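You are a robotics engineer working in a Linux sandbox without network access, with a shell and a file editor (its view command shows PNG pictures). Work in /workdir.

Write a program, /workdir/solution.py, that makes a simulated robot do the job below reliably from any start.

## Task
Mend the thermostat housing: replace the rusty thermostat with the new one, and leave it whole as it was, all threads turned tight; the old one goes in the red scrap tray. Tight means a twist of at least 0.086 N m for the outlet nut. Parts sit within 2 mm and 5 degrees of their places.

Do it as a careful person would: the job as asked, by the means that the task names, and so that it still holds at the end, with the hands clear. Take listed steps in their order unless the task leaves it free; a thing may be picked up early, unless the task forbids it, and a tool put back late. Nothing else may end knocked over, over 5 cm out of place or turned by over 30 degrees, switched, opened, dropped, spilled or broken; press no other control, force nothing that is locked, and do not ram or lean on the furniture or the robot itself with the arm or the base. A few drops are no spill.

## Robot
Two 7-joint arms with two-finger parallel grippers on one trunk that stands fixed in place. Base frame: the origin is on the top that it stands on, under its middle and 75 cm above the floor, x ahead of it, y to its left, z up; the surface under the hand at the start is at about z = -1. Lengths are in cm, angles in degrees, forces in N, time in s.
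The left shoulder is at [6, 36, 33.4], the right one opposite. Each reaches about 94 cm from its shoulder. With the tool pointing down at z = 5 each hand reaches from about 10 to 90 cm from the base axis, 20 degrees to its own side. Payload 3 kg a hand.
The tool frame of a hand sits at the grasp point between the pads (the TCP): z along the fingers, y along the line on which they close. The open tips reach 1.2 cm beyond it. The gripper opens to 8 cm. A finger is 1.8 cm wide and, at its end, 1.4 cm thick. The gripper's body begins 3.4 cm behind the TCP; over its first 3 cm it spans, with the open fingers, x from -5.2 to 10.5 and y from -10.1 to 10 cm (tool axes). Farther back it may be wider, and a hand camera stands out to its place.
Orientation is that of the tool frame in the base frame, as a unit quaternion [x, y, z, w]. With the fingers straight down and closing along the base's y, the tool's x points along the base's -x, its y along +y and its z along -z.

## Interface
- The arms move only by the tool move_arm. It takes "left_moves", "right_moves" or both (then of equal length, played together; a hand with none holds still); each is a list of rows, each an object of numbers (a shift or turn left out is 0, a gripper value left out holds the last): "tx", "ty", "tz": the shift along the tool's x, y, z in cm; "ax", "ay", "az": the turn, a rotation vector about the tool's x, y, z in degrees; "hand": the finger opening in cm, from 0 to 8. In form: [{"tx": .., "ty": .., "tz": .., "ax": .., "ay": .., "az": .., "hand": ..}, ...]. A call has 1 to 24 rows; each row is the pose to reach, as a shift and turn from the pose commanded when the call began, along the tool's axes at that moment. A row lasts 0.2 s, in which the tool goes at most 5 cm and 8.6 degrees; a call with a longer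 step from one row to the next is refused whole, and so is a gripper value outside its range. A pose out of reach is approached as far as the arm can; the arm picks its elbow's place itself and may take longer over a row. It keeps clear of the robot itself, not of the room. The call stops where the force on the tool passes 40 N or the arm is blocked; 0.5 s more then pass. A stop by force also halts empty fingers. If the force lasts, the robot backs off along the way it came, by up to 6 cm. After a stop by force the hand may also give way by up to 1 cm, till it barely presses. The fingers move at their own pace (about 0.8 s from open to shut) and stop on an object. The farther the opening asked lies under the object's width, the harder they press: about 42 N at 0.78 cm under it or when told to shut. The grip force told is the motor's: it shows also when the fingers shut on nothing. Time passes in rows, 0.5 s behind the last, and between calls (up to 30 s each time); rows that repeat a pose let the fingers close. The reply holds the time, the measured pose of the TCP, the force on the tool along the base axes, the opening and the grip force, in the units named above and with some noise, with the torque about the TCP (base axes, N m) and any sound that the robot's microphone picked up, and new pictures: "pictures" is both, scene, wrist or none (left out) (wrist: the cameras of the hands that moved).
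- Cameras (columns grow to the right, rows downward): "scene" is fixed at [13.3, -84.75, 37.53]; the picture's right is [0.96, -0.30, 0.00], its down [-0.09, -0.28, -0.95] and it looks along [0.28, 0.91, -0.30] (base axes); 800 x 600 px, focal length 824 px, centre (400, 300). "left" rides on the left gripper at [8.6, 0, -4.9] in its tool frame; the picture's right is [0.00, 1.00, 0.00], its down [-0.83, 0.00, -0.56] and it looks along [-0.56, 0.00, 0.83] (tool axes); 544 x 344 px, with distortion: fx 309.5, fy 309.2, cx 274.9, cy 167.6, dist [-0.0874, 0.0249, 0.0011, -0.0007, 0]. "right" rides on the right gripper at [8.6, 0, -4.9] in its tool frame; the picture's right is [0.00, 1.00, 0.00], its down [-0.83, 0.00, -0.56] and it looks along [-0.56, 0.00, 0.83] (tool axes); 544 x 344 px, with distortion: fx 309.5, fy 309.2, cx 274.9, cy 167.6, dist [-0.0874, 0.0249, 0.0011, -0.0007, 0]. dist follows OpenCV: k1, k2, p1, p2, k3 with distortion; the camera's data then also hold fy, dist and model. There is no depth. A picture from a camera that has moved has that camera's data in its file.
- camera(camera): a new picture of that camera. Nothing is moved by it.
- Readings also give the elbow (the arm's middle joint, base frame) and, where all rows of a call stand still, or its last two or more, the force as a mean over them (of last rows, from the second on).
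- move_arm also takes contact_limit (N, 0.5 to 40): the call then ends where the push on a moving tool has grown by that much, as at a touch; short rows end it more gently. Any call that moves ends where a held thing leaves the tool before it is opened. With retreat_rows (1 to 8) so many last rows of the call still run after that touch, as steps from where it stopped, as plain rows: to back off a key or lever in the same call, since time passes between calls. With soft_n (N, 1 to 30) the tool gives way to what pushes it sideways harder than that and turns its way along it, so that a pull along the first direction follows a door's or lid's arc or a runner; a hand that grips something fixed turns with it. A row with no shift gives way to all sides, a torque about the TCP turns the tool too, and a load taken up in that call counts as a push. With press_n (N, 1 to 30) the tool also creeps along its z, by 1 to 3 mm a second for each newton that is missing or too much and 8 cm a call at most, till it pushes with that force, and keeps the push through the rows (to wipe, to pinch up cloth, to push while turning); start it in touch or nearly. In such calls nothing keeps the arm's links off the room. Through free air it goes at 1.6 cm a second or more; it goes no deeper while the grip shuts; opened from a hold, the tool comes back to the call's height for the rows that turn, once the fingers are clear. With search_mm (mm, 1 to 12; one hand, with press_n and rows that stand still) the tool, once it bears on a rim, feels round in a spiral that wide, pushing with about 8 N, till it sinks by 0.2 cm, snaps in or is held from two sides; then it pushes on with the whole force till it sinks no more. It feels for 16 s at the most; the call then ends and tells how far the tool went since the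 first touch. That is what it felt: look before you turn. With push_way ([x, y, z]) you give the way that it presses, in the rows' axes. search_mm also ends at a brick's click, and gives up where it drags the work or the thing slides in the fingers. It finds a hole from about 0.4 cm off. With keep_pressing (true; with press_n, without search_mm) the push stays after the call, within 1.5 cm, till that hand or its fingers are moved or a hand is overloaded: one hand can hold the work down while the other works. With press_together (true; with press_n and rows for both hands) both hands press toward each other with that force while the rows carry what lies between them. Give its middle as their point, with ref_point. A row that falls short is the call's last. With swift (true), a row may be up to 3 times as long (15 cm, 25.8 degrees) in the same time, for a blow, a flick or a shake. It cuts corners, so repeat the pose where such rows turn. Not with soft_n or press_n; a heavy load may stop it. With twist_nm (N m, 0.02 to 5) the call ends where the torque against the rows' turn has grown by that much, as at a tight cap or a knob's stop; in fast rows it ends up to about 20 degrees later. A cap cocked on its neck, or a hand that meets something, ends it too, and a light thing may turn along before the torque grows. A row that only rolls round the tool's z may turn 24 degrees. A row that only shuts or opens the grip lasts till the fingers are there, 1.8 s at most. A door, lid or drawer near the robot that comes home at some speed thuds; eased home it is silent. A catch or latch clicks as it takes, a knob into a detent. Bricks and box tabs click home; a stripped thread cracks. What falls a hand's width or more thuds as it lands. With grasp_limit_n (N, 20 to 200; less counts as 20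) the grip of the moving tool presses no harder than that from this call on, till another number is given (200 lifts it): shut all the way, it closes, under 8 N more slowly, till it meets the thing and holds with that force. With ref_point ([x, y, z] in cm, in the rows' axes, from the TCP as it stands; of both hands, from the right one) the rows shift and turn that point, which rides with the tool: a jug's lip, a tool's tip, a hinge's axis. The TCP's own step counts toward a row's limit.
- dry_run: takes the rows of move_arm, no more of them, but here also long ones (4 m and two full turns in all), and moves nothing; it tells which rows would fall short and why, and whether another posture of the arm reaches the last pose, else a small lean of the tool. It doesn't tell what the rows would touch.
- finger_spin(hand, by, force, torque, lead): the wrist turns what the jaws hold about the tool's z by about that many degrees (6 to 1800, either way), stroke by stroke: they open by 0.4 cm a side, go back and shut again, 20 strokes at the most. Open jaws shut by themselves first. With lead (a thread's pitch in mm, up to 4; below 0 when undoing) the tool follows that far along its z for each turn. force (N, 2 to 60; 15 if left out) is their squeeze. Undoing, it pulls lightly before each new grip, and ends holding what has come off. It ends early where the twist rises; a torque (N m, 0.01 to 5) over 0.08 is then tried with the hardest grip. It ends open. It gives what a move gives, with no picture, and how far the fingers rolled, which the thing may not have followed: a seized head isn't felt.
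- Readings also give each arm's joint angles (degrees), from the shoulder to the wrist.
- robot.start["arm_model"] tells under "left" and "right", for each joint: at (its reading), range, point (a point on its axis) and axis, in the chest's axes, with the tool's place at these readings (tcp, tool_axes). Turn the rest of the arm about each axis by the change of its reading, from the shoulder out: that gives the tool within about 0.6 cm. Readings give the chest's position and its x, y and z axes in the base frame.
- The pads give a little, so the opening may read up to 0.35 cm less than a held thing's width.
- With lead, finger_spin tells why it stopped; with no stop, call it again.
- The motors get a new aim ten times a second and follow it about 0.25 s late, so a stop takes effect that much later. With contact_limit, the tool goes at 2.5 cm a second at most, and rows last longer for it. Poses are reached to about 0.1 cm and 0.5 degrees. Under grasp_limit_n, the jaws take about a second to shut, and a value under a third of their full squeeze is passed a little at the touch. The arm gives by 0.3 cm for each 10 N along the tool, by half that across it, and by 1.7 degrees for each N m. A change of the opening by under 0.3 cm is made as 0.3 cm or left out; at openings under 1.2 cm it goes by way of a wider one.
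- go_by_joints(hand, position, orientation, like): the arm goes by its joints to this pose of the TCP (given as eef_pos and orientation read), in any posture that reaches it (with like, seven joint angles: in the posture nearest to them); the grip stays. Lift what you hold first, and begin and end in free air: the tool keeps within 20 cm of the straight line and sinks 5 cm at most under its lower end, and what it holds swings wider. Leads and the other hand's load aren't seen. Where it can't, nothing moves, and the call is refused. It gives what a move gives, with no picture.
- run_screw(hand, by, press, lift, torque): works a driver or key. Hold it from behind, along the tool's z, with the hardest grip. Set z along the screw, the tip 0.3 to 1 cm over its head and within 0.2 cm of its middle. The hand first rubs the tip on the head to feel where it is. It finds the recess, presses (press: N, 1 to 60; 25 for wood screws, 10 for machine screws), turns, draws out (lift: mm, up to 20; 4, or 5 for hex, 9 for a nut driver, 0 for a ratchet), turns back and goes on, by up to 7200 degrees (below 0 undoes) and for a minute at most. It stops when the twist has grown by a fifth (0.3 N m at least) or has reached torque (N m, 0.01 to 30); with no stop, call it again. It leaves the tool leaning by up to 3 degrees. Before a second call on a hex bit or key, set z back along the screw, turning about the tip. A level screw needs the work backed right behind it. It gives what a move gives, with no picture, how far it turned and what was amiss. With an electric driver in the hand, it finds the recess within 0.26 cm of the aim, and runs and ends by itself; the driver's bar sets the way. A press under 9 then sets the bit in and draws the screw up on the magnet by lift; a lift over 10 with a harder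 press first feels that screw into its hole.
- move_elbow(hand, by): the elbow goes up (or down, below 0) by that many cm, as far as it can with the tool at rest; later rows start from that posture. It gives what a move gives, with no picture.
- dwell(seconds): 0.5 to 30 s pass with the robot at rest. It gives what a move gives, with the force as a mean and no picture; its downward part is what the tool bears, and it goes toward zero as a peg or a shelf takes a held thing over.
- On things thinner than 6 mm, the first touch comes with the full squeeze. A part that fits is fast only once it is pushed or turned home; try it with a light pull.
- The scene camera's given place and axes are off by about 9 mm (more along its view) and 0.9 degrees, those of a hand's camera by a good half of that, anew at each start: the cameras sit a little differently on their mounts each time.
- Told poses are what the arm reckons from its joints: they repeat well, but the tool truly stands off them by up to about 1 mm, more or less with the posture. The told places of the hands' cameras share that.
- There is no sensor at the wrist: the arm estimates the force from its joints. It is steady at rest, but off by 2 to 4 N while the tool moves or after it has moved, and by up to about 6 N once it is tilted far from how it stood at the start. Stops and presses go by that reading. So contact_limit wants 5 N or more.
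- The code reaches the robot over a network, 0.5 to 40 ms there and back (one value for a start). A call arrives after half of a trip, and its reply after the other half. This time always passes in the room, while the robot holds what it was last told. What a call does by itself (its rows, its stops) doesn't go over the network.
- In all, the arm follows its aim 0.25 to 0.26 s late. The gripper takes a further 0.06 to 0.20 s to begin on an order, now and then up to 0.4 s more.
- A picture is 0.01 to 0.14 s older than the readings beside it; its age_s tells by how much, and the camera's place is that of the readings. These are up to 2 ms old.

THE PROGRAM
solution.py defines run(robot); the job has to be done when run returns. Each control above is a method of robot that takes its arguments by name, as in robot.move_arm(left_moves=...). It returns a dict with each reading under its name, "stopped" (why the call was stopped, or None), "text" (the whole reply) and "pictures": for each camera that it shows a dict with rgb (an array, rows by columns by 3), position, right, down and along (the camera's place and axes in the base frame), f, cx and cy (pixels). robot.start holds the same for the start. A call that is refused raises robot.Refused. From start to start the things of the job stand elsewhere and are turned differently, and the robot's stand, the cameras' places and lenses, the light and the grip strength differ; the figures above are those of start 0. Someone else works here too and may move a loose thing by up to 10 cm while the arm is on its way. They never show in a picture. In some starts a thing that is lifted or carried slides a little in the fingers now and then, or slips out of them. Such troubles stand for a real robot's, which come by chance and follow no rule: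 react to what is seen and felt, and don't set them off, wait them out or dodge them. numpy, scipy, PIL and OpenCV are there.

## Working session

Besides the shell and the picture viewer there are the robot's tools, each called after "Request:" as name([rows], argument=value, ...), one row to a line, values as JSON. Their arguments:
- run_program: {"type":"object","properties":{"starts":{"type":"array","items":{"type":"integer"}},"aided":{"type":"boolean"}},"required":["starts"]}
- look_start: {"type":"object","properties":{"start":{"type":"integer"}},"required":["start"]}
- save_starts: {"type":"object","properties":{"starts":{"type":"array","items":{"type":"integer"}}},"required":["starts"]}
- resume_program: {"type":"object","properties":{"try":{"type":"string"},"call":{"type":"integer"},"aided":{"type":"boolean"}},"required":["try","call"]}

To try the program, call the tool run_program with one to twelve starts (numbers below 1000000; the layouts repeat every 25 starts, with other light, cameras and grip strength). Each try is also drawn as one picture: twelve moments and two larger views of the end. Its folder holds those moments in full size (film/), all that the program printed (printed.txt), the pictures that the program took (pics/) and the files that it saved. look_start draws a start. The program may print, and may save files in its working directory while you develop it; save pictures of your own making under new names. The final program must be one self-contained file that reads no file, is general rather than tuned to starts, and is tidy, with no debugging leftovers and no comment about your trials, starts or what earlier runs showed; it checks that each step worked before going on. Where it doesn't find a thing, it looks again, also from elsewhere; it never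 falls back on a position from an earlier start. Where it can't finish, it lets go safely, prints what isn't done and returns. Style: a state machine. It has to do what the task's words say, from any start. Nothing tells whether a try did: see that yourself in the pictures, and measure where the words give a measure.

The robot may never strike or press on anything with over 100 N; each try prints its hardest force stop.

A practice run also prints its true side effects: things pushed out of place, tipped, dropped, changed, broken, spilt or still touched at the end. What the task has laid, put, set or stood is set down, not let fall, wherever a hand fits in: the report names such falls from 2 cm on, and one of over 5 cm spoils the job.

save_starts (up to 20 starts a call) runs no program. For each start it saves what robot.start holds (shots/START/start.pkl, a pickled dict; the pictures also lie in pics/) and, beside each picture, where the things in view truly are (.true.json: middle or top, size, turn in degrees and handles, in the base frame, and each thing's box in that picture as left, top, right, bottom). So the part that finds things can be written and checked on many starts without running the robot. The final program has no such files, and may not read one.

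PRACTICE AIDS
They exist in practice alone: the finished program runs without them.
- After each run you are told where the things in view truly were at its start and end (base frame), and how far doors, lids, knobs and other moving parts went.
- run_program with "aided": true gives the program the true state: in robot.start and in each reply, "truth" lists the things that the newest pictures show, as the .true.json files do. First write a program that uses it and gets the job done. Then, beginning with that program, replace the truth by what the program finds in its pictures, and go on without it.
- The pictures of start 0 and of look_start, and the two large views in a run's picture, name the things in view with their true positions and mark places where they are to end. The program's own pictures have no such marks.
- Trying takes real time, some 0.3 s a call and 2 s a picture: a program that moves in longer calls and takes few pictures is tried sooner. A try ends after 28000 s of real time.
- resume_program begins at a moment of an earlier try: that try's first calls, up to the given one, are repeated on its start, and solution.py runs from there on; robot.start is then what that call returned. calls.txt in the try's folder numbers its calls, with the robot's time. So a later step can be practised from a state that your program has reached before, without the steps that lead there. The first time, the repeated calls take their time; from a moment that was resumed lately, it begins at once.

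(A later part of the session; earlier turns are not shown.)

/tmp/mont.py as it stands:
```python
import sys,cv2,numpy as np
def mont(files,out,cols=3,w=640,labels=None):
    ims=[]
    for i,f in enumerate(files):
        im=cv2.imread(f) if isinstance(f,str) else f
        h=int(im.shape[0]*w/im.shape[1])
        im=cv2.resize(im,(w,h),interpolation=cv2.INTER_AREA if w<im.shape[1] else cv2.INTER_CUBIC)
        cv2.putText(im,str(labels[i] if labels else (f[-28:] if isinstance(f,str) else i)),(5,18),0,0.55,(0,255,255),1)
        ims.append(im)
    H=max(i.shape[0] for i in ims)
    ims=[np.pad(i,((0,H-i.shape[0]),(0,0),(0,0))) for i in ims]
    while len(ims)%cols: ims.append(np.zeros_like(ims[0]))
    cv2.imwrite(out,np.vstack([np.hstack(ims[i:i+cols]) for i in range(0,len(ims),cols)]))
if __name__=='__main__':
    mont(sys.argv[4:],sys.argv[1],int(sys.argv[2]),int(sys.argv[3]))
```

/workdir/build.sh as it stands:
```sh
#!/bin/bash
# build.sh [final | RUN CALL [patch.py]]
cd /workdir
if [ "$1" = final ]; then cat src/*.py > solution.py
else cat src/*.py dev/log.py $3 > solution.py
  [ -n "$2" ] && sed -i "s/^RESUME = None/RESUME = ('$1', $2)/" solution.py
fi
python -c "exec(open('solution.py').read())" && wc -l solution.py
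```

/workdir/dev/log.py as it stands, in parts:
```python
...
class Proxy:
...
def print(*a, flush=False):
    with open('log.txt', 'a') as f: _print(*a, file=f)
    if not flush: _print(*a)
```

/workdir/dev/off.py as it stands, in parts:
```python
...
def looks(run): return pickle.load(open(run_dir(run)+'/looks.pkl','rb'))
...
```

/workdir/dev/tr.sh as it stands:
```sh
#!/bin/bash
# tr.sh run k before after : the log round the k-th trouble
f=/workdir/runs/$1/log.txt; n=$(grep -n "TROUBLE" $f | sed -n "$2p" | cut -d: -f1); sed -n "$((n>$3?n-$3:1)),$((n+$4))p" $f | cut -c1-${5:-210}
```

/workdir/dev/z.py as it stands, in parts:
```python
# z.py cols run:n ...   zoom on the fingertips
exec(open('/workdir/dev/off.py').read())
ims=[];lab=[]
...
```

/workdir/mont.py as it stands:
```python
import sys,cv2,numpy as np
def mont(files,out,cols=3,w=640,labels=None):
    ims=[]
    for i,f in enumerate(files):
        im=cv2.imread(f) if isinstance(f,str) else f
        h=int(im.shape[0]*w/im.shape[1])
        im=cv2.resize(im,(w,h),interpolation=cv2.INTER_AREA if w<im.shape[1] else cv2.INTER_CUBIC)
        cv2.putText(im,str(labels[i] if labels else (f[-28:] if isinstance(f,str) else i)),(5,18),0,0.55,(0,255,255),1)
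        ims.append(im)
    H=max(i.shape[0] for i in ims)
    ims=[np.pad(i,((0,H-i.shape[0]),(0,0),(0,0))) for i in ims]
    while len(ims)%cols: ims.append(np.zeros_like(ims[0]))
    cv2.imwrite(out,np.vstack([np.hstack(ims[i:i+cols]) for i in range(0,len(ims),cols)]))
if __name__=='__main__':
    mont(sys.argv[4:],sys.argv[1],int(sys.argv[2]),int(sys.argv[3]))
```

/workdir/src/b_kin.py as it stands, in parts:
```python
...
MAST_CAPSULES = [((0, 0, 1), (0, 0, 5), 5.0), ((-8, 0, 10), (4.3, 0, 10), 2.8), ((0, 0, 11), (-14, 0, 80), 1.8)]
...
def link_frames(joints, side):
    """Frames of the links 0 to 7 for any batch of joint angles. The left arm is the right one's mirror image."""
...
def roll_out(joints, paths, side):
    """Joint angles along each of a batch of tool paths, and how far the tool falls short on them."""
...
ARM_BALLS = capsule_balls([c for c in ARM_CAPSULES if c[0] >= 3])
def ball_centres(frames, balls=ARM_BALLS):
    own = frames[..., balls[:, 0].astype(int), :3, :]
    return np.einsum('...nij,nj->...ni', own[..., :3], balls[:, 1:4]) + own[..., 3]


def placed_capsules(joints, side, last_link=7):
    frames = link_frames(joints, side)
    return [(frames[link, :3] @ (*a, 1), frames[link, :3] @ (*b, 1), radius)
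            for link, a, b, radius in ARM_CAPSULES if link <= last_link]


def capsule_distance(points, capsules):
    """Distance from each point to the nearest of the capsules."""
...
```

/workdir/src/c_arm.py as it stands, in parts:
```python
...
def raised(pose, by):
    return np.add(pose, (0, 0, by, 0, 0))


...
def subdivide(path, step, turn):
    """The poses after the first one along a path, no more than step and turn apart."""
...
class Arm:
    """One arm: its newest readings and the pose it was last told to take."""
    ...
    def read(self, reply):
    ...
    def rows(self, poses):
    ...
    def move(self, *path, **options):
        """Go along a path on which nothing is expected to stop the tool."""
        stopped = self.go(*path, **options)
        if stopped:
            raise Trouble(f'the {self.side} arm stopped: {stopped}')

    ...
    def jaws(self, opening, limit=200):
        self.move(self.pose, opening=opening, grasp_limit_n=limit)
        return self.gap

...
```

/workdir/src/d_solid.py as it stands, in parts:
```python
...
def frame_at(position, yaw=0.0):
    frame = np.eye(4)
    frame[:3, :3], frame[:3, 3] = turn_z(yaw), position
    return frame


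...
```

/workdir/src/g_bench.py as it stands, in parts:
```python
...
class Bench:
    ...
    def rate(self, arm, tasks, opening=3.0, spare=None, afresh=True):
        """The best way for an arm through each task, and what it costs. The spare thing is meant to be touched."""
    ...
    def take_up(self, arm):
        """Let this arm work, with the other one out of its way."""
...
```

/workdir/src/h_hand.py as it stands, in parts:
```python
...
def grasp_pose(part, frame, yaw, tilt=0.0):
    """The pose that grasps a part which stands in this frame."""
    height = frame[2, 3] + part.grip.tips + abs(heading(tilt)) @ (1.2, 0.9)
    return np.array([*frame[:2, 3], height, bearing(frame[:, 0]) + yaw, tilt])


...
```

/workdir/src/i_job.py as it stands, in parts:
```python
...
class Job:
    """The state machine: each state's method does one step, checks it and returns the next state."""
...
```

```bash
cd /workdir; tail -3 runs/034_start210/printed.txt; dmesg 2>/dev/null | tail -3; cat /sys/fs/cgroup/memory.events 2>/dev/null; dev/tr.sh 034_start206 1 5 24 170; echo; dev/tr.sh 034_start211 1 4 8 170; echo; dev/tr.sh 034_start211 4 4 16 170
```

```text
  14     17   spot scrap tray 0.45 [11.25 13.78 -0.6 ] 98.24 0.0 
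  14     17   spot leaflet 0.32 [ 34.85 -17.28  -0.45] 2.73 0.0 err [-0.31  0.18 -0.3 ] -0.3 tilt 0
  14     17   spot new thermostat 0.48 [ 26.46 -10.26  -0.51] -1.31 0.0 err [-0.04  0.14 -0.43] -0.3 tilt 0
  14     17  calibrate ========= cpu 3
  14     17   take_up left
  18     33     TROUBLE in approach no hand gets there
  21     40    approach left [  14.19  -10.95   17.79 -160.      0.  ] cost l121 l121 r19 l1 l1 r2 q [ 75.   2.   6. 142.  -1.  36. -80.]
  23     40    sees housing True 0.86 [  7.69 -13.62  -0.21] 67.54 err [ 0.25  0.24 -0.01] -0.5 tilt 0
  26     48    approach left [  11.7   -14.69   13.79 -195.      0.  ] cost l2 l2 r2 q [  77.   12.    7.  136.   -2.   32. -110.]
  28     49    sees housing True 0.87 [  7.61 -13.73  -0.21] 67.53 err [ 0.17  0.12 -0.01] -0.5 tilt 0
  28     49   calibrate 0.85 [-0.53  0.05  0.96] [-0.62 -0.04  0.1 ] [  7.5  -13.74  -0.08] err [0.05 0.11 0.12] -0.6 tilt 0
  28     49  undo_nut ========= cpu 10
  31     65   approach left [   7.5   -13.74   13.62 -192.59  -15.  ] cost l125 r244 l2 r2 l5 l1 l3 r11 r1 q [  71.   13.   14.  135.   18.   39. -122.]
  32     65   sees housing True 0.89 [  7.51 -13.83  -0.08] 67.44 err [0.06 0.03 0.12] -0.6 tilt 0
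  34     66   sees housing True 0.92 [  7.49 -13.83  -0.08] 67.47 err [0.05 0.02 0.12] -0.5 tilt 0
  36     68   settle [-0.03  0.06  0.  ] [-0.35 -0.05] F [-0.4  0.7  1. ]
  43     74   settle [ 0.01 -0.03  0.01] [-0.35 -0.05] F [ 0.   2.5 -0.9]
  45     75   grasp housing 3.18 29.2 [2.61 0.   9.86] F [ 0.1  2.  -0.5]
  47     76   check_hold housing 0.93 gap 3.18 fit [2.58 0.03 9.88] [ 0.2 -0.1  0.3] hold [2.61 0.   9.86]  err [0.11 0.11 0.13] -0.5 tilt 0
  50     82   approach left [  26.02   12.95   15.24 -217.94  -15.05] cost l7 l17 q [  52.  -14.   -4.  162.    2.   46. -172.]
  51     82   check_hold housing 0.9 gap 3.18 fit [2.63 0.06 9.85] [ 0.1 -0.2  0.2] hold [2.61 0.   9.86]  err [-0.01  0.03  0.07] -0.6 tilt 0
  53     84   check_hold housing 0.9 gap 3.18 fit [2.59 0.03 9.85] [ 0.2 -0.2  0.3] hold [2.61 0.   9.86]  err [0.07 0.03 0.09] -0.6 tilt 0
  54     87   go [ 0.04 -0.04  0.13] F [-0.1  1.2 -4.1] 3.18
  58     90   sees housing True 0.87 [26.05 12.95 -0.08] 42.16 err [-0.03  0.    0.12] 0.2 tilt 0
  58     90    take_up right
  71    119   approach right [ 29.76  16.3   13.62 222.16   0.  ] cost l22 l21 r2 l8 q [  59.   21.    6.  122.   -3.   37. -154.]
  74    124    approach right [25.98 12.55 13.92 80.    0.  ] cost r2 q [ 82.  14. -14. 133.   6.  33. -16.]
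  76    125    sees housing True 0.92 [25.98 12.95 -0.08] 42.27 err [-0.1   0.    0.12] 0.3 tilt 0
  79    127    approach right [ 26.05  12.55  13.92 100.     0.  ] cost r0 q [ 79.  14. -11. 133.   5.  33. -36.]
  81    128    sees housing True 0.88 [25.98 12.9  -0.08] 42.14 err [-0.1  -0.04  0.12] 0.1 tilt 0

  77    182   go [-0.01  0.    0.  ] F [0.1 0.3 2. ] 1.22
  79    182   grasp nut 1.22 42.9 [ 0.1  -0.    1.53] F [0.2 0.3 2.3]
  81    183   check_hold nut 0.96 gap 1.22 fit [0.1  0.   1.57] [ 0. -0. -0.] hold [ 0.1  -0.    1.53]  err [0.   0.02 0.08] 1.1 tilt 0
  84    190      !! move_arm head pan, tilt: [7.5, 69.5] | heard: thud | stopped in row 16 (left hand): the held thing left the tool; the commanded pose is now the measur
  84    190    TROUBLE in approach the left arm stopped: stopped in row 16 (left hand): the held thing left the tool; the commanded pose is now the measured one
UNDO_NUT: the left arm stopped: stopped in row 16 (left hand): the held thing left the tool; the commanded pose is now the measured one
  84    190  recover ========= cpu 12
  87    195   approach left [ 27.05  -4.08  10.33 -63.54  -0.09] cost l11 l23 l11 l23 q [ 55.  10.   7. 146.  -3.  23.   1.]
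  88    195    TROUBLE in check_hold the nut has slipped out of the fingers
RECOVER: the nut has slipped out of the fingers
  88    195  recover ========= cpu 14
  90    198  undo_nut ========= cpu 14
  93    201   approach left [ 17.62 -17.09  12.83  -9.91   0.  ] cost l3 r129 l6 l7 r229 q [ 71.  18.   7. 129.  -4.  34.  70.]

 217    516   settle [-0.03 -0.02 -0.05] [ 0.18 -0.25] F [ 1.6 -0.3  2.8]
 222    521   settle [ 0.02 -0.    0.04] [ 0.18 -0.25] F [0.1 0.2 1.9]
 224    522   grasp outlet 3.19 43.0 [0.03 0.   4.85] F [0.  0.3 1.7]
 225    524     !! move_arm head pan, tilt: [7.5, 69.5] | stopped in row 7 (left hand): the held thing left the tool; the commanded pose is now the measured one
 225    524   TROUBLE in remove_outlet the left arm stopped: stopped in row 7 (left hand): the held thing left the tool; the commanded pose is now the measured one
REMOVE_OUTLET: the left arm stopped: stopped in row 7 (left hand): the held thing left the tool; the commanded pose is now the measured one
 225    524  recover ========= cpu 23
 228    530   approach left [  30.99  -31.99   13.28 -209.04   -0.25] cost l8 l28 q [  35.   58.   51.   79.  -46.   65. -117.]
 229    530    TROUBLE in check_hold the outlet has slipped out of the fingers
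RECOVER: the outlet has slipped out of the fingers
 229    530  recover ========= cpu 25
 231    532  remove_outlet ========= cpu 25
 231    532  scrap_old ========= cpu 25
 234    536   approach left [  22.56  -18.02    9.93 -209.22    0.  ] cost l2 l227 l1 r227 r1 q [  18.   42.   56.  121.  -51.   45. -103.]
 235    536   sees housing True 0.56 [ 21.95 -17.63  -0.87] 51.76 err [0.1  0.01 0.13] 0.8 tilt 0
 236    537     !! move_arm head pan, tilt: [7.5, 69.5] | stops so far: 1, the hardest at 40 N | stopped in row 2 (left hand): the force on the tool passed its limit at 4
 236    537   TROUBLE in scrap_old the left arm stopped: stopped in row 2 (left hand): the force on the tool passed its limit at 40 N (the readings are from after the sto
SCRAP_OLD: the left arm stopped: stopped in row 2 (left hand): the force on the tool passed its limit at 40 N (the readings are from after the stop); the commanded pose i
 236    537  recover ========= cpu 26
 238    540  scrap_old ========= cpu 26
 241    542   approach left [  21.95  -17.63    9.93 -208.24    0.  ] cost l0 l227 l1 r227 r1 q [  18.   41.   56.  122.  -50.   45. -102.]
```

```bash
cd /workdir && sed -i 's/cut -c1-\${5:-210}/sed "s,head pan[^|]*| ,,; s,; the commanded.*,," | cut -c1-${5:-170}/' dev/tr.sh; dev/tr.sh 034_start206 2 5 18; echo; grep -A7 "fit_nut ===" runs/034_start211/log.txt | head -0; python - <<'EOF'
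import pickle
for run,a,b in (('034_start211',78,140),('034_start206',360,400)):
    for l in pickle.load(open(f'runs/{run}/looks.pkl','rb')):
        if a<l['n']<b and run[-1]=='1' and l['n'] in (81,88,94,96): print(l['n'],[(t['name'][-3:],t['centre'],t['yaw'],t.get('tilt')) for t in l['truth'] if 'nut' in t['name']])
EOF
echo; dev/tr.sh 034_start216 1 6 4; echo; dev/tr.sh 034_start216 2 4 4; echo; dev/tr.sh 034_start217 1 5 1; tail -4 runs/034_start210/log.txt | cut -c1-150; cat runs/034_start210/printed.txt | tail -3
```

```text
 354    684   settle [-0.04 -0.04 -0.03] [-0.02  0.49] F [-0.8  0.4  1.2]
 358    689   settle [-0.03  0.05 -0.03] [-0.02  0.49] F [ 0.7 -0.1  0.7]
 360    690   grasp outlet 3.26 29.0 [0.01 0.   4.74] F [-0.1 -0.1  0.7]
 362    691   check_hold outlet 0.81 gap 3.26 fit [0.01 0.03 4.8 ] [ 0.   0.  -0.1] hold [0.01 0.   4.74]  err [-0.09 -0.05  0.08] -0.5 tilt 0
 364    692      !! move_arm stopped in row 4 (right hand): the held thing left the tool
 364    692    TROUBLE in approach the right arm stopped: stopped in row 4 (right hand): the held thing left the tool
FIT_OUTLET: the right arm stopped: stopped in row 4 (right hand): the held thing left the tool
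 364    692  recover ========= cpu 46
 367    696   approach right [40.03 28.06  8.22 43.43  0.6 ] cost r5 r4 q [ 77.  52. -19.  81.  19.  52.   9.]
 368    696    TROUBLE in check_hold the outlet has slipped out of the fingers
RECOVER: the outlet has slipped out of the fingers
 368    696  recover ========= cpu 47
 370    698  fit_outlet ========= cpu 47
 373    701   approach right [39.94 28.01  8.42 20.    0.  ] cost l4 r2 r0 r1 q [ 80.  52. -24.  82.  24.  52.  30.]
 374    701    spot outlet 0.75 [40.03 29.48 -0.08] -27.1 0.0 err [2.05 0.11 0.02] -0.1 tilt 0
 374    701   sees outlet True 0.89 [40.03 29.48 -0.08] -27.09 err [2.05 0.11 0.02] -0.1 tilt 0
 376    703   sees outlet True 0.87 [40.   29.52 -0.08] -27.22 err [2.02 0.15 0.02] -0.2 tilt 0
 377    703   settle [-0.03 -0.04  0.02] [0.11 0.11] F [-0.3 -0.1  0.2]
 380    707   settle [ 0.03 -0.01  0.03] [0.11 0.11] F [0.5 0.2 0.9]
 382    708   grasp outlet 3.2 28.9 [0.04 0.   4.82] F [ 0.3 -0.2  1.6]
 384    709   check_hold outlet 0.89 gap 3.2 fit [-0.01  0.01  4.84] [ 0.  -0.2 -0.2] hold [0.04 0.   4.82]  err [ 2.01  0.12 -0.02] -1.2 tilt 0
 387    713   approach right [25.84 13.12 14.04 63.83  0.11] cost r5 r15 q [ 91.  16. -22. 131.  10.  35.  -3.]
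 388    713   check_hold outlet 0.95 gap 3.2 fit [-0.04  0.    4.87] [ 0.  -0.2 -0.2] hold [0.04 0.   4.82]  err [0.54 1.96 0.05] -1.2 tilt 0
 388    713   sees housing True 0.91 [25.8  13.08 -0.08] 43.7 err [-0.06  0.04  0.12] -0.3 tilt 0

81 [('nut', [25.7, -14.1, 8.5], 87.0, 0), ('nut', [17.6, -17.1, 6.8], -40.0, 0), ('nut', [24.2, -22.6, 6.8], -40.0, 0)]
88 [('nut', [28.9, -2.5, -0.2], -8.0, 102), ('nut', [17.6, -17.1, 6.8], -40.0, 0), ('nut', [24.2, -22.6, 6.8], -40.0, 0)]
94 [('nut', [28.9, -2.5, -0.2], -8.0, 102), ('nut', [17.6, -17.1, 6.8], -40.0, 0), ('nut', [24.2, -22.6, 6.8], -40.0, 0)]
96 [('nut', [28.9, -2.5, -0.2], -8.0, 102), ('nut', [17.6, -17.1, 6.8], -40.0, 0), ('nut', [24.2, -22.6, 6.8], -40.0, 0)]

 183    386   settle [-0.02 -0.01 -0.1 ] [0.12 0.23] F [-0.7  1.   1.4]
 185    388   settle [ 0.02 -0.   -0.08] [0.12 0.23] F [-0.9  0.2  4.5]
 188    393    go [ 0.03 -0.    0.5 ] F [-2.1  5.9 17.7] 1.26
 191    395    go [ 0.04 -0.    0.1 ] F [-1.7  2.3  4.7] 1.26
 193    398   wrench_nut 30 0.0 err [ 0.    0.   -0.16] -29.8 tilt 0 hyaw [-144.0]
 195    411    !! move_arm stops so far: 1, the hardest at 40 N | stopped in row 13 (left hand): the force on the tool passed its limit at 40 N (the readings are from aft
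 195    411   TROUBLE in undo_nut the nut cannot be turned: stopped in row 13 (left hand): the force on the tool passed its limit at 40 N (the readings are from after the
UNDO_NUT: the nut cannot be turned: stopped in row 13 (left hand): the force on the tool passed its limit at 40 N (the readings are from after the stop)
 195    411  recover ========= cpu 29
 197    414  undo_nut ========= cpu 29
 200    417   approach left [  18.13  -12.5    13.17 -174.51    0.  ] cost l2 r6 l2 l3 r229 q [ 54.  13.  21. 138. -10.  31. -92.]

 307    624    take_up left
 312    642    dry: left hand would fall short: row 6 (row 6: the arm would meet the robot's body; short by 5.3 cm and 0.0 degrees; no clear posture reaches the last pose
 315    646   approach left [  18.89  -29.07   10.27 -159.86  -15.  ] cost l33 l1 l13 r134 r2 l11 q [ 61.  38.  17. 102.   8.  40. -92.]
 316    646   sees new thermostat True 0.89 [ 18.83 -29.15  -0.53] -0.48 err [-0.07 -0.05 -0.05] -0.5 tilt 0
 317    648   TROUBLE in fit_new the left arm stopped: fell short
FIT_NEW: the left arm stopped: fell short
 317    648  recover ========= cpu 40
 319    650  fit_new ========= cpu 40
 322    654   approach left [  18.83  -29.15   10.27 -160.48  -15.  ] cost l13 l1 l13 r135 r2 q [ 62.  38.  16. 102.   8.  40. -92.]

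 836   1348    go [-0.09  0.08  0.09] F [-2.5  0.5  2.7] 1.24
 838   1350   wrench_nut -60 0.0 err [-0.06 -0.06 -0.04] -29.4 tilt 0 hyaw [-120.0]
 839   1350   sees housing True 0.92 [26.07 11.35 -0.22] -29.34 err [ 0.01 -0.01  0.08] 0.7 tilt 0
 842   1355    go [-0.07  0.02  0.52] F [-2.1 -5.5 13.6] 1.24
 844   1357      !! move_arm stops so far: 1, the hardest at 79 N | stopped in row 2 (right hand): the force on the tool passed its limit at 79 N (the readings are from a
 844   1357    TROUBLE in wrench_nut the right arm stopped: stopped in row 2 (right hand): the force on the tool passed its limit at 79 N (the readings are from after the
TIGHTEN_NUT: the right arm stopped: stopped in row 2 (right hand): the force on the tool passed its limit at 79 N (the readings are from after the stop)
  31     46    approach right [ 14.7   17.71  13.66 180.     0.  ] cost r4 r2 l2 q [ 48.  20.  32. 128. -18.  36. -87.]
  33     46    sees housing True 0.88 [10.52 17.86 -0.34] 59.77 err [0.17 0.1  0.46] 0.8 tilt 0
  33     46   calibrate 0.84 [-0.41  0.26  0.91] [-0.17 -0.01  0.87] [10.4  17.8  -0.72] err [0.04 0.04 0.08] -0.2 tilt 0
  33     46  undo_nut ========= cpu 5
```

```bash
cd /workdir && python - <<'EOF'
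import re,glob
for f in sorted(glob.glob('runs/034_*/log.txt')):
    L=open(f).read().split('\n'); o=[]
    num=lambda s:[float(x) for x in re.findall(r'-?\d+\.?\d*',s[s.index('go'):])]
    for i,l in enumerate(L):
        if 'wrench_nut -60' in l:
            if ' 0.0 err' in l:
                a,b=num(L[i-2]),num(L[i-1]); o.append(f'{.55-a[2]:.2f}/{a[5]:.0f}>{.15-b[2]:.2f}/{b[5]:.0f}'.replace('0.','.'))
            else: a=num(L[i-1]); o.append(f'[{.55-a[2]:.2f}/{a[5]:.0f} T{l.split()[4]}]'.replace('0.','.'))
    if o: print(f[14:17],*o[:13],'...',*[x for x in o[13:] if x[0]=='['])
EOF
```

```text
206 .05/12>.20/1 -.04/14>.05/2 -.03/13>.03/3 -.01/11>.07/3 -.02/13>.05/3 -.08/12>.02/2 -.07/13>.04/3 -.02/11>.03/3 -.06/13>.02/2 [.00/12 T.18] .06/13>.11/0 .08/13>.11/0 .00/13>.10/0 ... [.08/13 T.19] [-.04/14 T.2]
213 .02/13>.06/3 .03/13>.07/3 -.03/12>.03/2 .04/12>.07/3 .02/13>.04/2 -.08/15>-.01/1 -.06/12>.00/2 -.05/15>.02/3 [-.01/13 T.1] [.05/12 T.1] [.02/15 T.09] [.02/12 T.12] .00/14>.04/2 ... [.01/17 T.12] [-.01/15 T.16]
216 -.01/12>.07/4 .02/13>.10/4 .00/12>.07/4 .01/12>.10/4 -.04/13>.08/2 -.03/13>.04/3 -.02/13>.06/4 -.01/13>.05/2 [-.02/13 T.13] .07/15>.13/3 .09/15>.12/3 .07/14>.11/4 .07/15>.10/3 ... [.07/15 T.2] [.06/15 T.09] [.08/12 T.12]
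217 .00/12>.06/-0 -.02/11>.06/-0 -.03/12>.04/2 -.04/13>.03/2 -.06/15>.01/1 -.04/16>.01/3 -.03/12>.02/3 -.03/15>.02/5 [-.03/14 T.22] .05/14>.10/1 .03/14>.11/2 .01/14>.09/3 .03/13>.12/-2 ... [.01/14 T.18] [.10/13 T.18]
222 -.07/11>.00/1 -.07/11>.02/0 -.05/12>.02/2 -.07/10>-.02/3 -.07/11>.02/1 -.04/12>.04/-0 -.05/12>.01/1 -.09/10>.03/2 [-.01/8 T.1] [-.04/10 T.07] [-.06/10 T.07] [-.01/11 T.15] .01/10>.11/-2 ... [.01/13 T.11] [.04/12 T.08] [.08/10 T.1] [.06/11 T.14]
237 -.02/12>.01/4 .02/13>.06/3 -.02/12>.00/2 -.07/16>-.01/2 -.04/13>-.03/3 -.04/13>.00/3 -.05/14>-.02/2 -.04/12>.00/2 [-.09/14 T.21] .06/13>.09/4 .01/14>.04/2 .02/14>.06/3 .05/13>.09/4 ... [.02/15 T.21] [.02/16 T.23]
```

```bash
cd /workdir && n=$(grep -n "fit_new ===" runs/034_start209/log.txt | head -1 | cut -d: -f1); sed -n "$n,$((n+34))p" runs/034_start209/log.txt | cut -c1-150 | awk '!/dry:/ || c++<7'; n=$(grep -n "fit_new ===" runs/034_start215/log.txt | head -1 | cut -d: -f1); sed -n "$n,$((n+60))p" runs/034_start215/log.txt | grep -E "approach|dry" | cut -c1-150 | head -8; grep -c "dry:" runs/034*/log.txt | sed 's/runs.034_start//; s/.log.txt//' | tr '\n' ' '
```

```text
 286    590  fit_new ========= cpu 32
 287    590    dry: left hand would fall short: row 6 (row 6: the arm would meet the robot's body; short by 5.6 cm and 0.0 degrees; no clear posture r
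 288    590    dry: left hand would fall short: row 6 (row 6: the arm would meet the robot's body; short by 5.6 cm and 0.0 degrees; no clear posture r
 289    590    dry: left hand would fall short: row 5, 6 (row 5: the arm would meet the robot's body; short by 1.2 cm and 2.0 degrees; no clear postur
 290    590    dry: left hand would fall short: row 5, 6 (row 5: the arm would meet the robot's body; short by 4.5 cm and 13.0 degrees; no clear postu
 291    590    dry: left hand would fall short: row 5, 6 (row 5: the arm would meet the robot's body; short by 3.1 cm and 10.0 degrees; no clear postu
 292    590    dry: left hand would fall short: row 6 (row 6: the arm would meet the robot's body; short by 4.1 cm and 0.0 degrees; no clear posture r
 293    590    dry: left hand would fall short: row 6 (row 6: the arm would meet the robot's body; short by 1.0 cm and 0.0 degrees; no clear posture r
 297    590    take_up left
 312    598    TROUBLE in approach no hand gets there
FIT_NEW: no hand gets there
 312    598  recover ========= cpu 35
 314    602  fit_new ========= cpu 35
 302    646   approach right [ 24.8  -45.9   10.51 -21.55  42.  ] cost l29 l1 l25 r11 r2 l5 q [ 10.  -1. -36. 161.  -4.  62.  -1.]
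 305    651    approach right [ 21.42 -65.05  31.71  80.     0.  ] cost r15 r142 l230 q [   1.  -67.  -52.  153.  -47.   85. -100.]
 310    656    approach right [ 29.82 -57.93  23.71 115.     0.  ] cost r0 r2 l105 q [  18.  -63.  -62.  160.  -56.   74. -115.]
 315    661    approach right [ 37.23 -46.35  23.71 180.     0.  ] cost r1 r2 l1 q [  44.  -65.  -64.  160.  -57.   75. -154.]
 324    676   approach right [ 24.36 -46.15  10.51 -21.41  42.  ] cost r17 r10 l116 r7 q [ 10.  -1. -37. 162.  -5.  62.  -1.]
 340    697   approach right [ 23.02  20.    13.6  -19.98  42.38] cost l23 r18 r17 r21 q [ 62.  28.   1. 113.  51.  58.  47.]
 351    712   approach right [23.13 20.08  8.21 20.65  0.  ] cost r1 r2 r1 l5 l1 q [ 84.  29. -10. 119.  10.  32.  46.]
 366    724   approach right [23.01 19.99  9.49 22.37  0.03] cost l23 r18 r4 r18 q [ 84.  28. -11. 120.  10.  34.  44.]
204:0 205:0 206:0 209:167 210:0 211:0 213:0 215:0 216:1 217:0 222:1 237:0 
```

```bash
cd /workdir && grep "dry:" runs/034_start209/printed.txt runs/034_start209/log.txt | head -1 | cut -c1-300; cat > dev/p2.py <<'EOF'
def run(robot):
    global P
    P = Proxy(robot)
    J = Job(robot); b = J.bench; b.things = []; b.table = -0.5
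    arm = b.arms[0]
    b.take_up(arm)
    out = []
    for place in [(9.5, -22.5), (3.1, -16.3), (7, -11.3), (18.9, -29.1), (13, -22.4), (0, -19)]:
        grips = list(product(range(0, 360, 20), (-15, 0, 15, 30, 42)))
        tasks = np.array([[grasp_pose(J.new, frame_at((*place, -0.5)), *g)] for g in grips])
        costs, ways = b.rate(arm, tasks, 3.6)
        for g, c, w in zip(grips, costs, ways):
            if c < 150:
                try: t = robot.dry_run(left_moves=arm.rows(w[1:]))['text']
                except robot.Refused as e: t = 'refused ' + str(e)
                out.append((place, g, c, w, t))
    pickle.dump((out, arm.joints, b.arms[1].joints), open('dry.pkl', 'wb'))
EOF
./build.sh "" "" dev/p2.py
```

```text
runs/034_start209/log.txt: 287    590    dry: left hand would fall short: row 6 (row 6: the arm would meet the robot's body; short by 5.6 cm and 0.0 degrees; no clear posture reaches the last pose from here
1668 solution.py
```

Request:
run_program(starts=[209], aided=true)

```text
start 209: the program ran to its end; ended at 20 s after 281 calls; force stops 0; side effects: none; picture: runs/035_start209/film.png
truly, at the start (base frame, cm): thermostat housing middle [21.9, -11.5, 3.8], turned -99.0 degrees; water outlet middle [23.8, -11.3, 7.8], turned -99.0 degrees; outlet nut middle [27.6, -11.9, 7.4], turned -99.0 degrees; outlet nut middle [20.8, -6.5, 7.4], turned -99.0 degrees; outlet nut middle [19.5, -15.1, 7.4], turned -99.0 degrees; scrap top [24.8, 16.0, 0.0], turned -99.0 degrees; leaflet middle [48.5, -13.6, 12.9], turned -91.0 degrees; red scrap tray middle [24.8, 16.0, 1.1], turned -99.0 degrees
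truly, at the end (base frame, cm): thermostat housing middle [21.9, -11.5, 3.8], turned -99.0 degrees; water outlet middle [23.8, -11.3, 7.8], turned -99.0 degrees; outlet nut middle [27.6, -11.9, 7.4], turned -99.0 degrees; outlet nut middle [20.8, -6.5, 7.4], turned -99.0 degrees; outlet nut middle [19.5, -15.1, 7.4], turned -99.0 degrees; scrap top [24.8, 16.0, 0.0], turned -99.0 degrees; leaflet middle [44.3, -14.5, 12.9], turned -84.0 degrees; red scrap tray middle [24.8, 16.0, 1.1], turned -99.0 degrees
```

```bash
cd /workdir && cat > /tmp/d.py <<'EOF'
exec(open('/workdir/dev/off.py').read())
import re
out,q,qo=pickle.load(open('runs/035_start209/dry.pkl','rb'))
print(qo)
other=placed_capsules(qo,'right')+MAST_CAPSULES
last=None
for place,g,c,w,t in sorted(out,key=lambda o:(o[0],o[1][1],o[1][0])):
    poses=np.array(subdivide(w,3,6))[None]; tr,sh=roll_out(q,poses,'left'); C=ball_centres(link_frames(tr[0,-1],'left'))
    D=np.array([capsule_distance(C,[k])-ARM_BALLS[:,4] for k in other]); i,j=np.unravel_index(D.argmin(),D.shape)
    m=re.search(r'row ([\d, ]+) \(.*short by ([\d.]+)',t)
    if (place,g[1])!=last: print('\n',place if not last or place!=last[0] else '','T',g[1],end=': '); last=(place,g[1])
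    if c<100 or not m: print(f"{g[0]}:{D.min():.1f}c{i}b{j}"+(f"X{m[1][0]}/{m[2]}" if m else 'ok'),end=' ')
print(); print([(j,*ARM_BALLS[j].round(0).astype(int).tolist()) for j in range(20,len(ARM_BALLS))])
EOF
export OMP_NUM_THREADS=1 OPENBLAS_NUM_THREADS=1; python /tmp/d.py
```

```text
[-85.6   0.   -4.5 110.    0.2  69.8   0.1]

 (0, -19) T -15: 
  T 0: 240:-1.5c23b13ok 260:-1.6c23b13ok 280:-1.5c23b13ok 300:-1.5c23b13ok 
  T 15: 280:0.5c2b21ok 300:1.1c2b21ok 320:1.9c0b31X5/4.6 
  T 30: 40:3.2c23b18X5/0.4 60:1.5c23b10ok 100:0.5c23b21ok 
  T 42: 40:2.9c21b30ok 60:4.0c21b30ok 
 (3.1, -16.3) T -15: 120:1.8c0b38X5/1.5 140:3.3c23b12ok 160:2.3c1b30X5/2.5 180:2.2c1b30X5/1.1 200:2.0c23b13ok 220:-0.3c23b12ok 300:-0.7c23b16ok 
  T 0: 140:-1.7c23b14ok 160:-1.7c23b14ok 220:-1.7c23b14ok 240:-1.7c23b14ok 260:-1.7c23b14ok 320:-1.6c23b14ok 
  T 15: 0:2.2c1b26X5/2.9 20:2.0c23b13ok 40:0.4c23b17ok 120:-1.6c23b16ok 240:-0.1c23b13ok 260:1.2c23b13ok 280:2.4c23b13ok 300:3.1c23b13ok 320:3.5c23b13ok 340:2.3c1b26X5/1.2 
  T 30: 0:2.3c1b26X5/2.8 20:2.0c21b37ok 40:1.9c22b30ok 60:2.9c22b30ok 80:0.6c23b10ok 320:1.9c1b26X5/2.1 
  T 42: 0:2.3c0b31X5/2.3 20:1.5c22b30ok 40:0.7c22b30ok 60:1.3c21b30ok 
 (7, -11.3) T -15: 60:-1.8c23b14ok 80:-0.3c23b13ok 100:1.0c23b13ok 120:2.2c23b13ok 140:3.0c23b13ok 160:3.0c22b31ok 180:0.2c22b31ok 200:-1.5c22b31ok 
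  T 0: 0:-2.5c23b16ok 
  T 15: 0:0.2c22b37ok 20:-1.5c22b37ok 120:1.3c22b41ok 140:1.6c23b16ok 160:-0.7c23b16ok 240:-1.1c23b15ok 260:0.5c23b14ok 280:0.0c22b38ok 300:0.6c22b38ok 320:2.1c22b38ok 340:2.7c23b16ok 
  T 30: 0:1.4c22b37ok 20:-1.1c22b37ok 100:-1.2c22b41ok 220:-2.0c23b14ok 240:0.4c23b13ok 260:2.1c2b21ok 280:2.6c22b38ok 300:2.9c22b38ok 320:3.9c22b38ok 340:4.3c22b37ok 
  T 42: 0:2.3c22b37ok 20:-0.5c22b37ok 220:-1.5c23b13ok 300:2.7c1b21ok 320:5.1c1b26ok 340:5.3c22b37ok 
 (9.5, -22.5) T -15: 220:2.7c1b40X5/0.8 240:2.7c1b40X5/0.8 260:2.9c1b39X5/0.3 280:2.1c23b16X5/1.1 300:2.0c0b31X5/1.5 
  T 0: 
  T 15: 
  T 30: 20:2.2c1b31X5/5.7 120:2.2c1b38X5/10.0 
  T 42: 20:3.1c1b31X5/3.5 40:2.9c1b38X5/0.3 60:2.4c1b38X5/0.5 80:2.2c1b38X5/0.3 100:2.6c1b38X5/0.6 120:2.5c23b21X5/10.2 
 (13, -22.4) T -15: 200:3.8c1b37ok 220:4.0c1b40ok 240:4.2c1b40ok 260:4.0c1b39ok 280:4.0c1b39ok 300:1.8c1b31X5/2.6 
  T 0: 20:1.7c1b26X5/3.7 200:1.7c1b30X5/1.9 220:2.5c1b40X5/0.9 240:2.5c1b41X5/0.6 260:2.4c1b39X5/0.9 280:2.5c1b26ok 
  T 15: 20:2.4c1b38X5/0.9 100:1.8c1b38X5/7.5 120:1.8c1b37X5/2.8 
  T 30: 0:2.2c1b31X5/5.7 20:3.4c1b38ok 40:2.2c1b38X5/1.4 120:2.7c0b37X5/8.6 
  T 42: 0:3.0c1b31X5/3.7 20:4.5c1b38ok 40:3.9c1b38ok 60:3.6c1b38ok 80:3.7c1b38ok 100:4.3c1b38ok 120:3.0c0b37X5/8.5 
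 (18.9, -29.1) T -15: 180:2.8c3b16ok 200:3.5c1b40ok 220:3.4c1b39ok 240:3.3c1b39ok 260:2.0c1b31X5/3.4 
  T 0: 
  T 15: 80:2.0c1b37X5/9.8 
  T 30: 60:2.0c1b38X5/3.1 80:2.6c1b16X5/1.0 
  T 42: 0:3.3c1b38ok 20:2.9c1b38ok 40:3.0c1b38ok 60:3.4c1b38ok 80:3.8c3b16X5/1.1 340:1.9c3b16X5/1.1 
[(20, 6, 9, 0, 0, 5), (21, 6, 9, 4, 0, 5), (22, 6, 9, -1, 0, 5), (23, 6, 9, -6, 0, 5), (24, 7, 3, 0, -12, 3), (25, 7, 6, 0, -12, 3), (26, 7, 0, -8, -9, 3), (27, 7, 0, -4, -9, 3), (28, 7, 0, 0, -9, 3), (29, 7, 0, 4, -9, 3), (30, 7, 0, 8, -9, 3), (31, 7, 0, -8, -6, 2), (32, 7, 0, -5, -6, 2), (33, 7, 0, -3, -6, 2), (34, 7, 0, 0, -6, 2), (35, 7, 0, 3, -6, 2), (36, 7, 0, 5, -6, 2), (37, 7, 0, 8, -6, 2), (38, 7, 9, 0, -5, 2), (39, 7, -4, -1, -6, 2), (40, 7, -4, 1, -6, 2), (41, 7, -4, 0, -9, 2)]
```

```bash
cd /workdir && cat > dev/p2.py <<'EOF'
def run(robot):
    global P
    P = Proxy(robot)
    a = Arm(P, 'left')
    p = a.pose.copy(); o = []
    for dz in np.arange(0.1, 1.2, 0.1):
        a.jaws(1.85); a.move(raised(p, dz)); a.jaws(0, 28); o.append(f'{a.position[2]-p[2]:.2f}:{a.gap}')
    print(*o); o = []
    a.jaws(1.85)
    for dz in np.arange(0.0, -0.55, -0.07):
        a.jaws(2.3); a.move(raised(p, dz), step=0.1); a.jaws(0, 28); o.append(f'{a.position[2]-p[2]:.2f}:{a.gap}')
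        if a.gap > 1.6: break
    print(*o, p, [t['centre'] for t in robot.camera(camera='left')['truth'] if 'nut' in t['name']], [t['size'] for t in robot.camera(camera='left')['truth'] if 'nut' in t['name']])
EOF
./build.sh "" "" dev/p2.py
```

```text
1664 solution.py
```

Request:
resume_program(try="028_start6", call=475, aided=true)

```text
start 6: the program ran to its end; ended at 904 s after 60 calls; force stops 0; side effects: th nut0 is still touched; picture: runs/036_start6/film.png
truly, at the start (base frame, cm): thermostat housing middle [7.6, -14.6, 4.1], turned -22.0 degrees; new thermostat middle [26.5, -10.4, 2.0], turned -109.0 degrees; water outlet middle [7.9, -12.7, 8.2], turned -22.0 degrees; outlet nut middle [9.3, -9.2, 7.7], turned -22.0 degrees; outlet nut middle [2.5, -14.5, 7.7], turned -22.0 degrees; outlet nut middle [10.5, -17.8, 7.7], turned -22.0 degrees; rusty thermostat middle [7.5, -13.8, 4.2], turned -22.0 degrees; scrap top [11.4, 13.3, 0.4], turned -81.0 degrees; leaflet middle [44.8, -17.0, 13.2], turned -87.0 degrees
truly, at the end (base frame, cm): thermostat housing middle [24.9, 1.4, 4.1], turned -20.0 degrees; new thermostat middle [24.7, 2.2, 4.2], turned -159.0 degrees; water outlet middle [25.1, 3.3, 8.2], turned -20.0 degrees; outlet nut middle [26.5, 6.9, 7.9], turned -57.0 degrees; outlet nut middle [23.0, -17.1, 0.5], turned -14.0 degrees; outlet nut middle [15.0, -13.1, 0.5], turned 47.0 degrees; rusty thermostat middle [11.0, 15.3, 2.4], turned -151.0 degrees; scrap top [11.4, 13.3, 0.4], turned -81.0 degrees; red scrap tray middle [11.4, 13.3, 1.5], turned -81.0 degrees; leaflet middle [44.8, -17.0, 13.2], turned -87.0 degrees
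0.12:1.26 0.21:1.23 0.27:1.23 0.36:1.22 0.44:1.22 0.55:1.22 0.62:1.22 0.75:0.0 0.86:0.0 0.95:0.0 1.03:0.0
-0.07:1.26 -0.17:1.26 -0.17:1.26 -0.31:1.48 -0.31:1.48 -0.39:1.5 -0.48:1.5 -0.49:1.5 [ 26.47   6.85   8.92 -79.7   -0.09] [[26.5, 6.9, 7.9], [23.0, -17.1, 0.5], [15.0, -13.1, 0.5]] [[1.7, 1.7, 1.1], [1.7, 1.7, 1.1], [1.7, 1.7, 1.1]]
```

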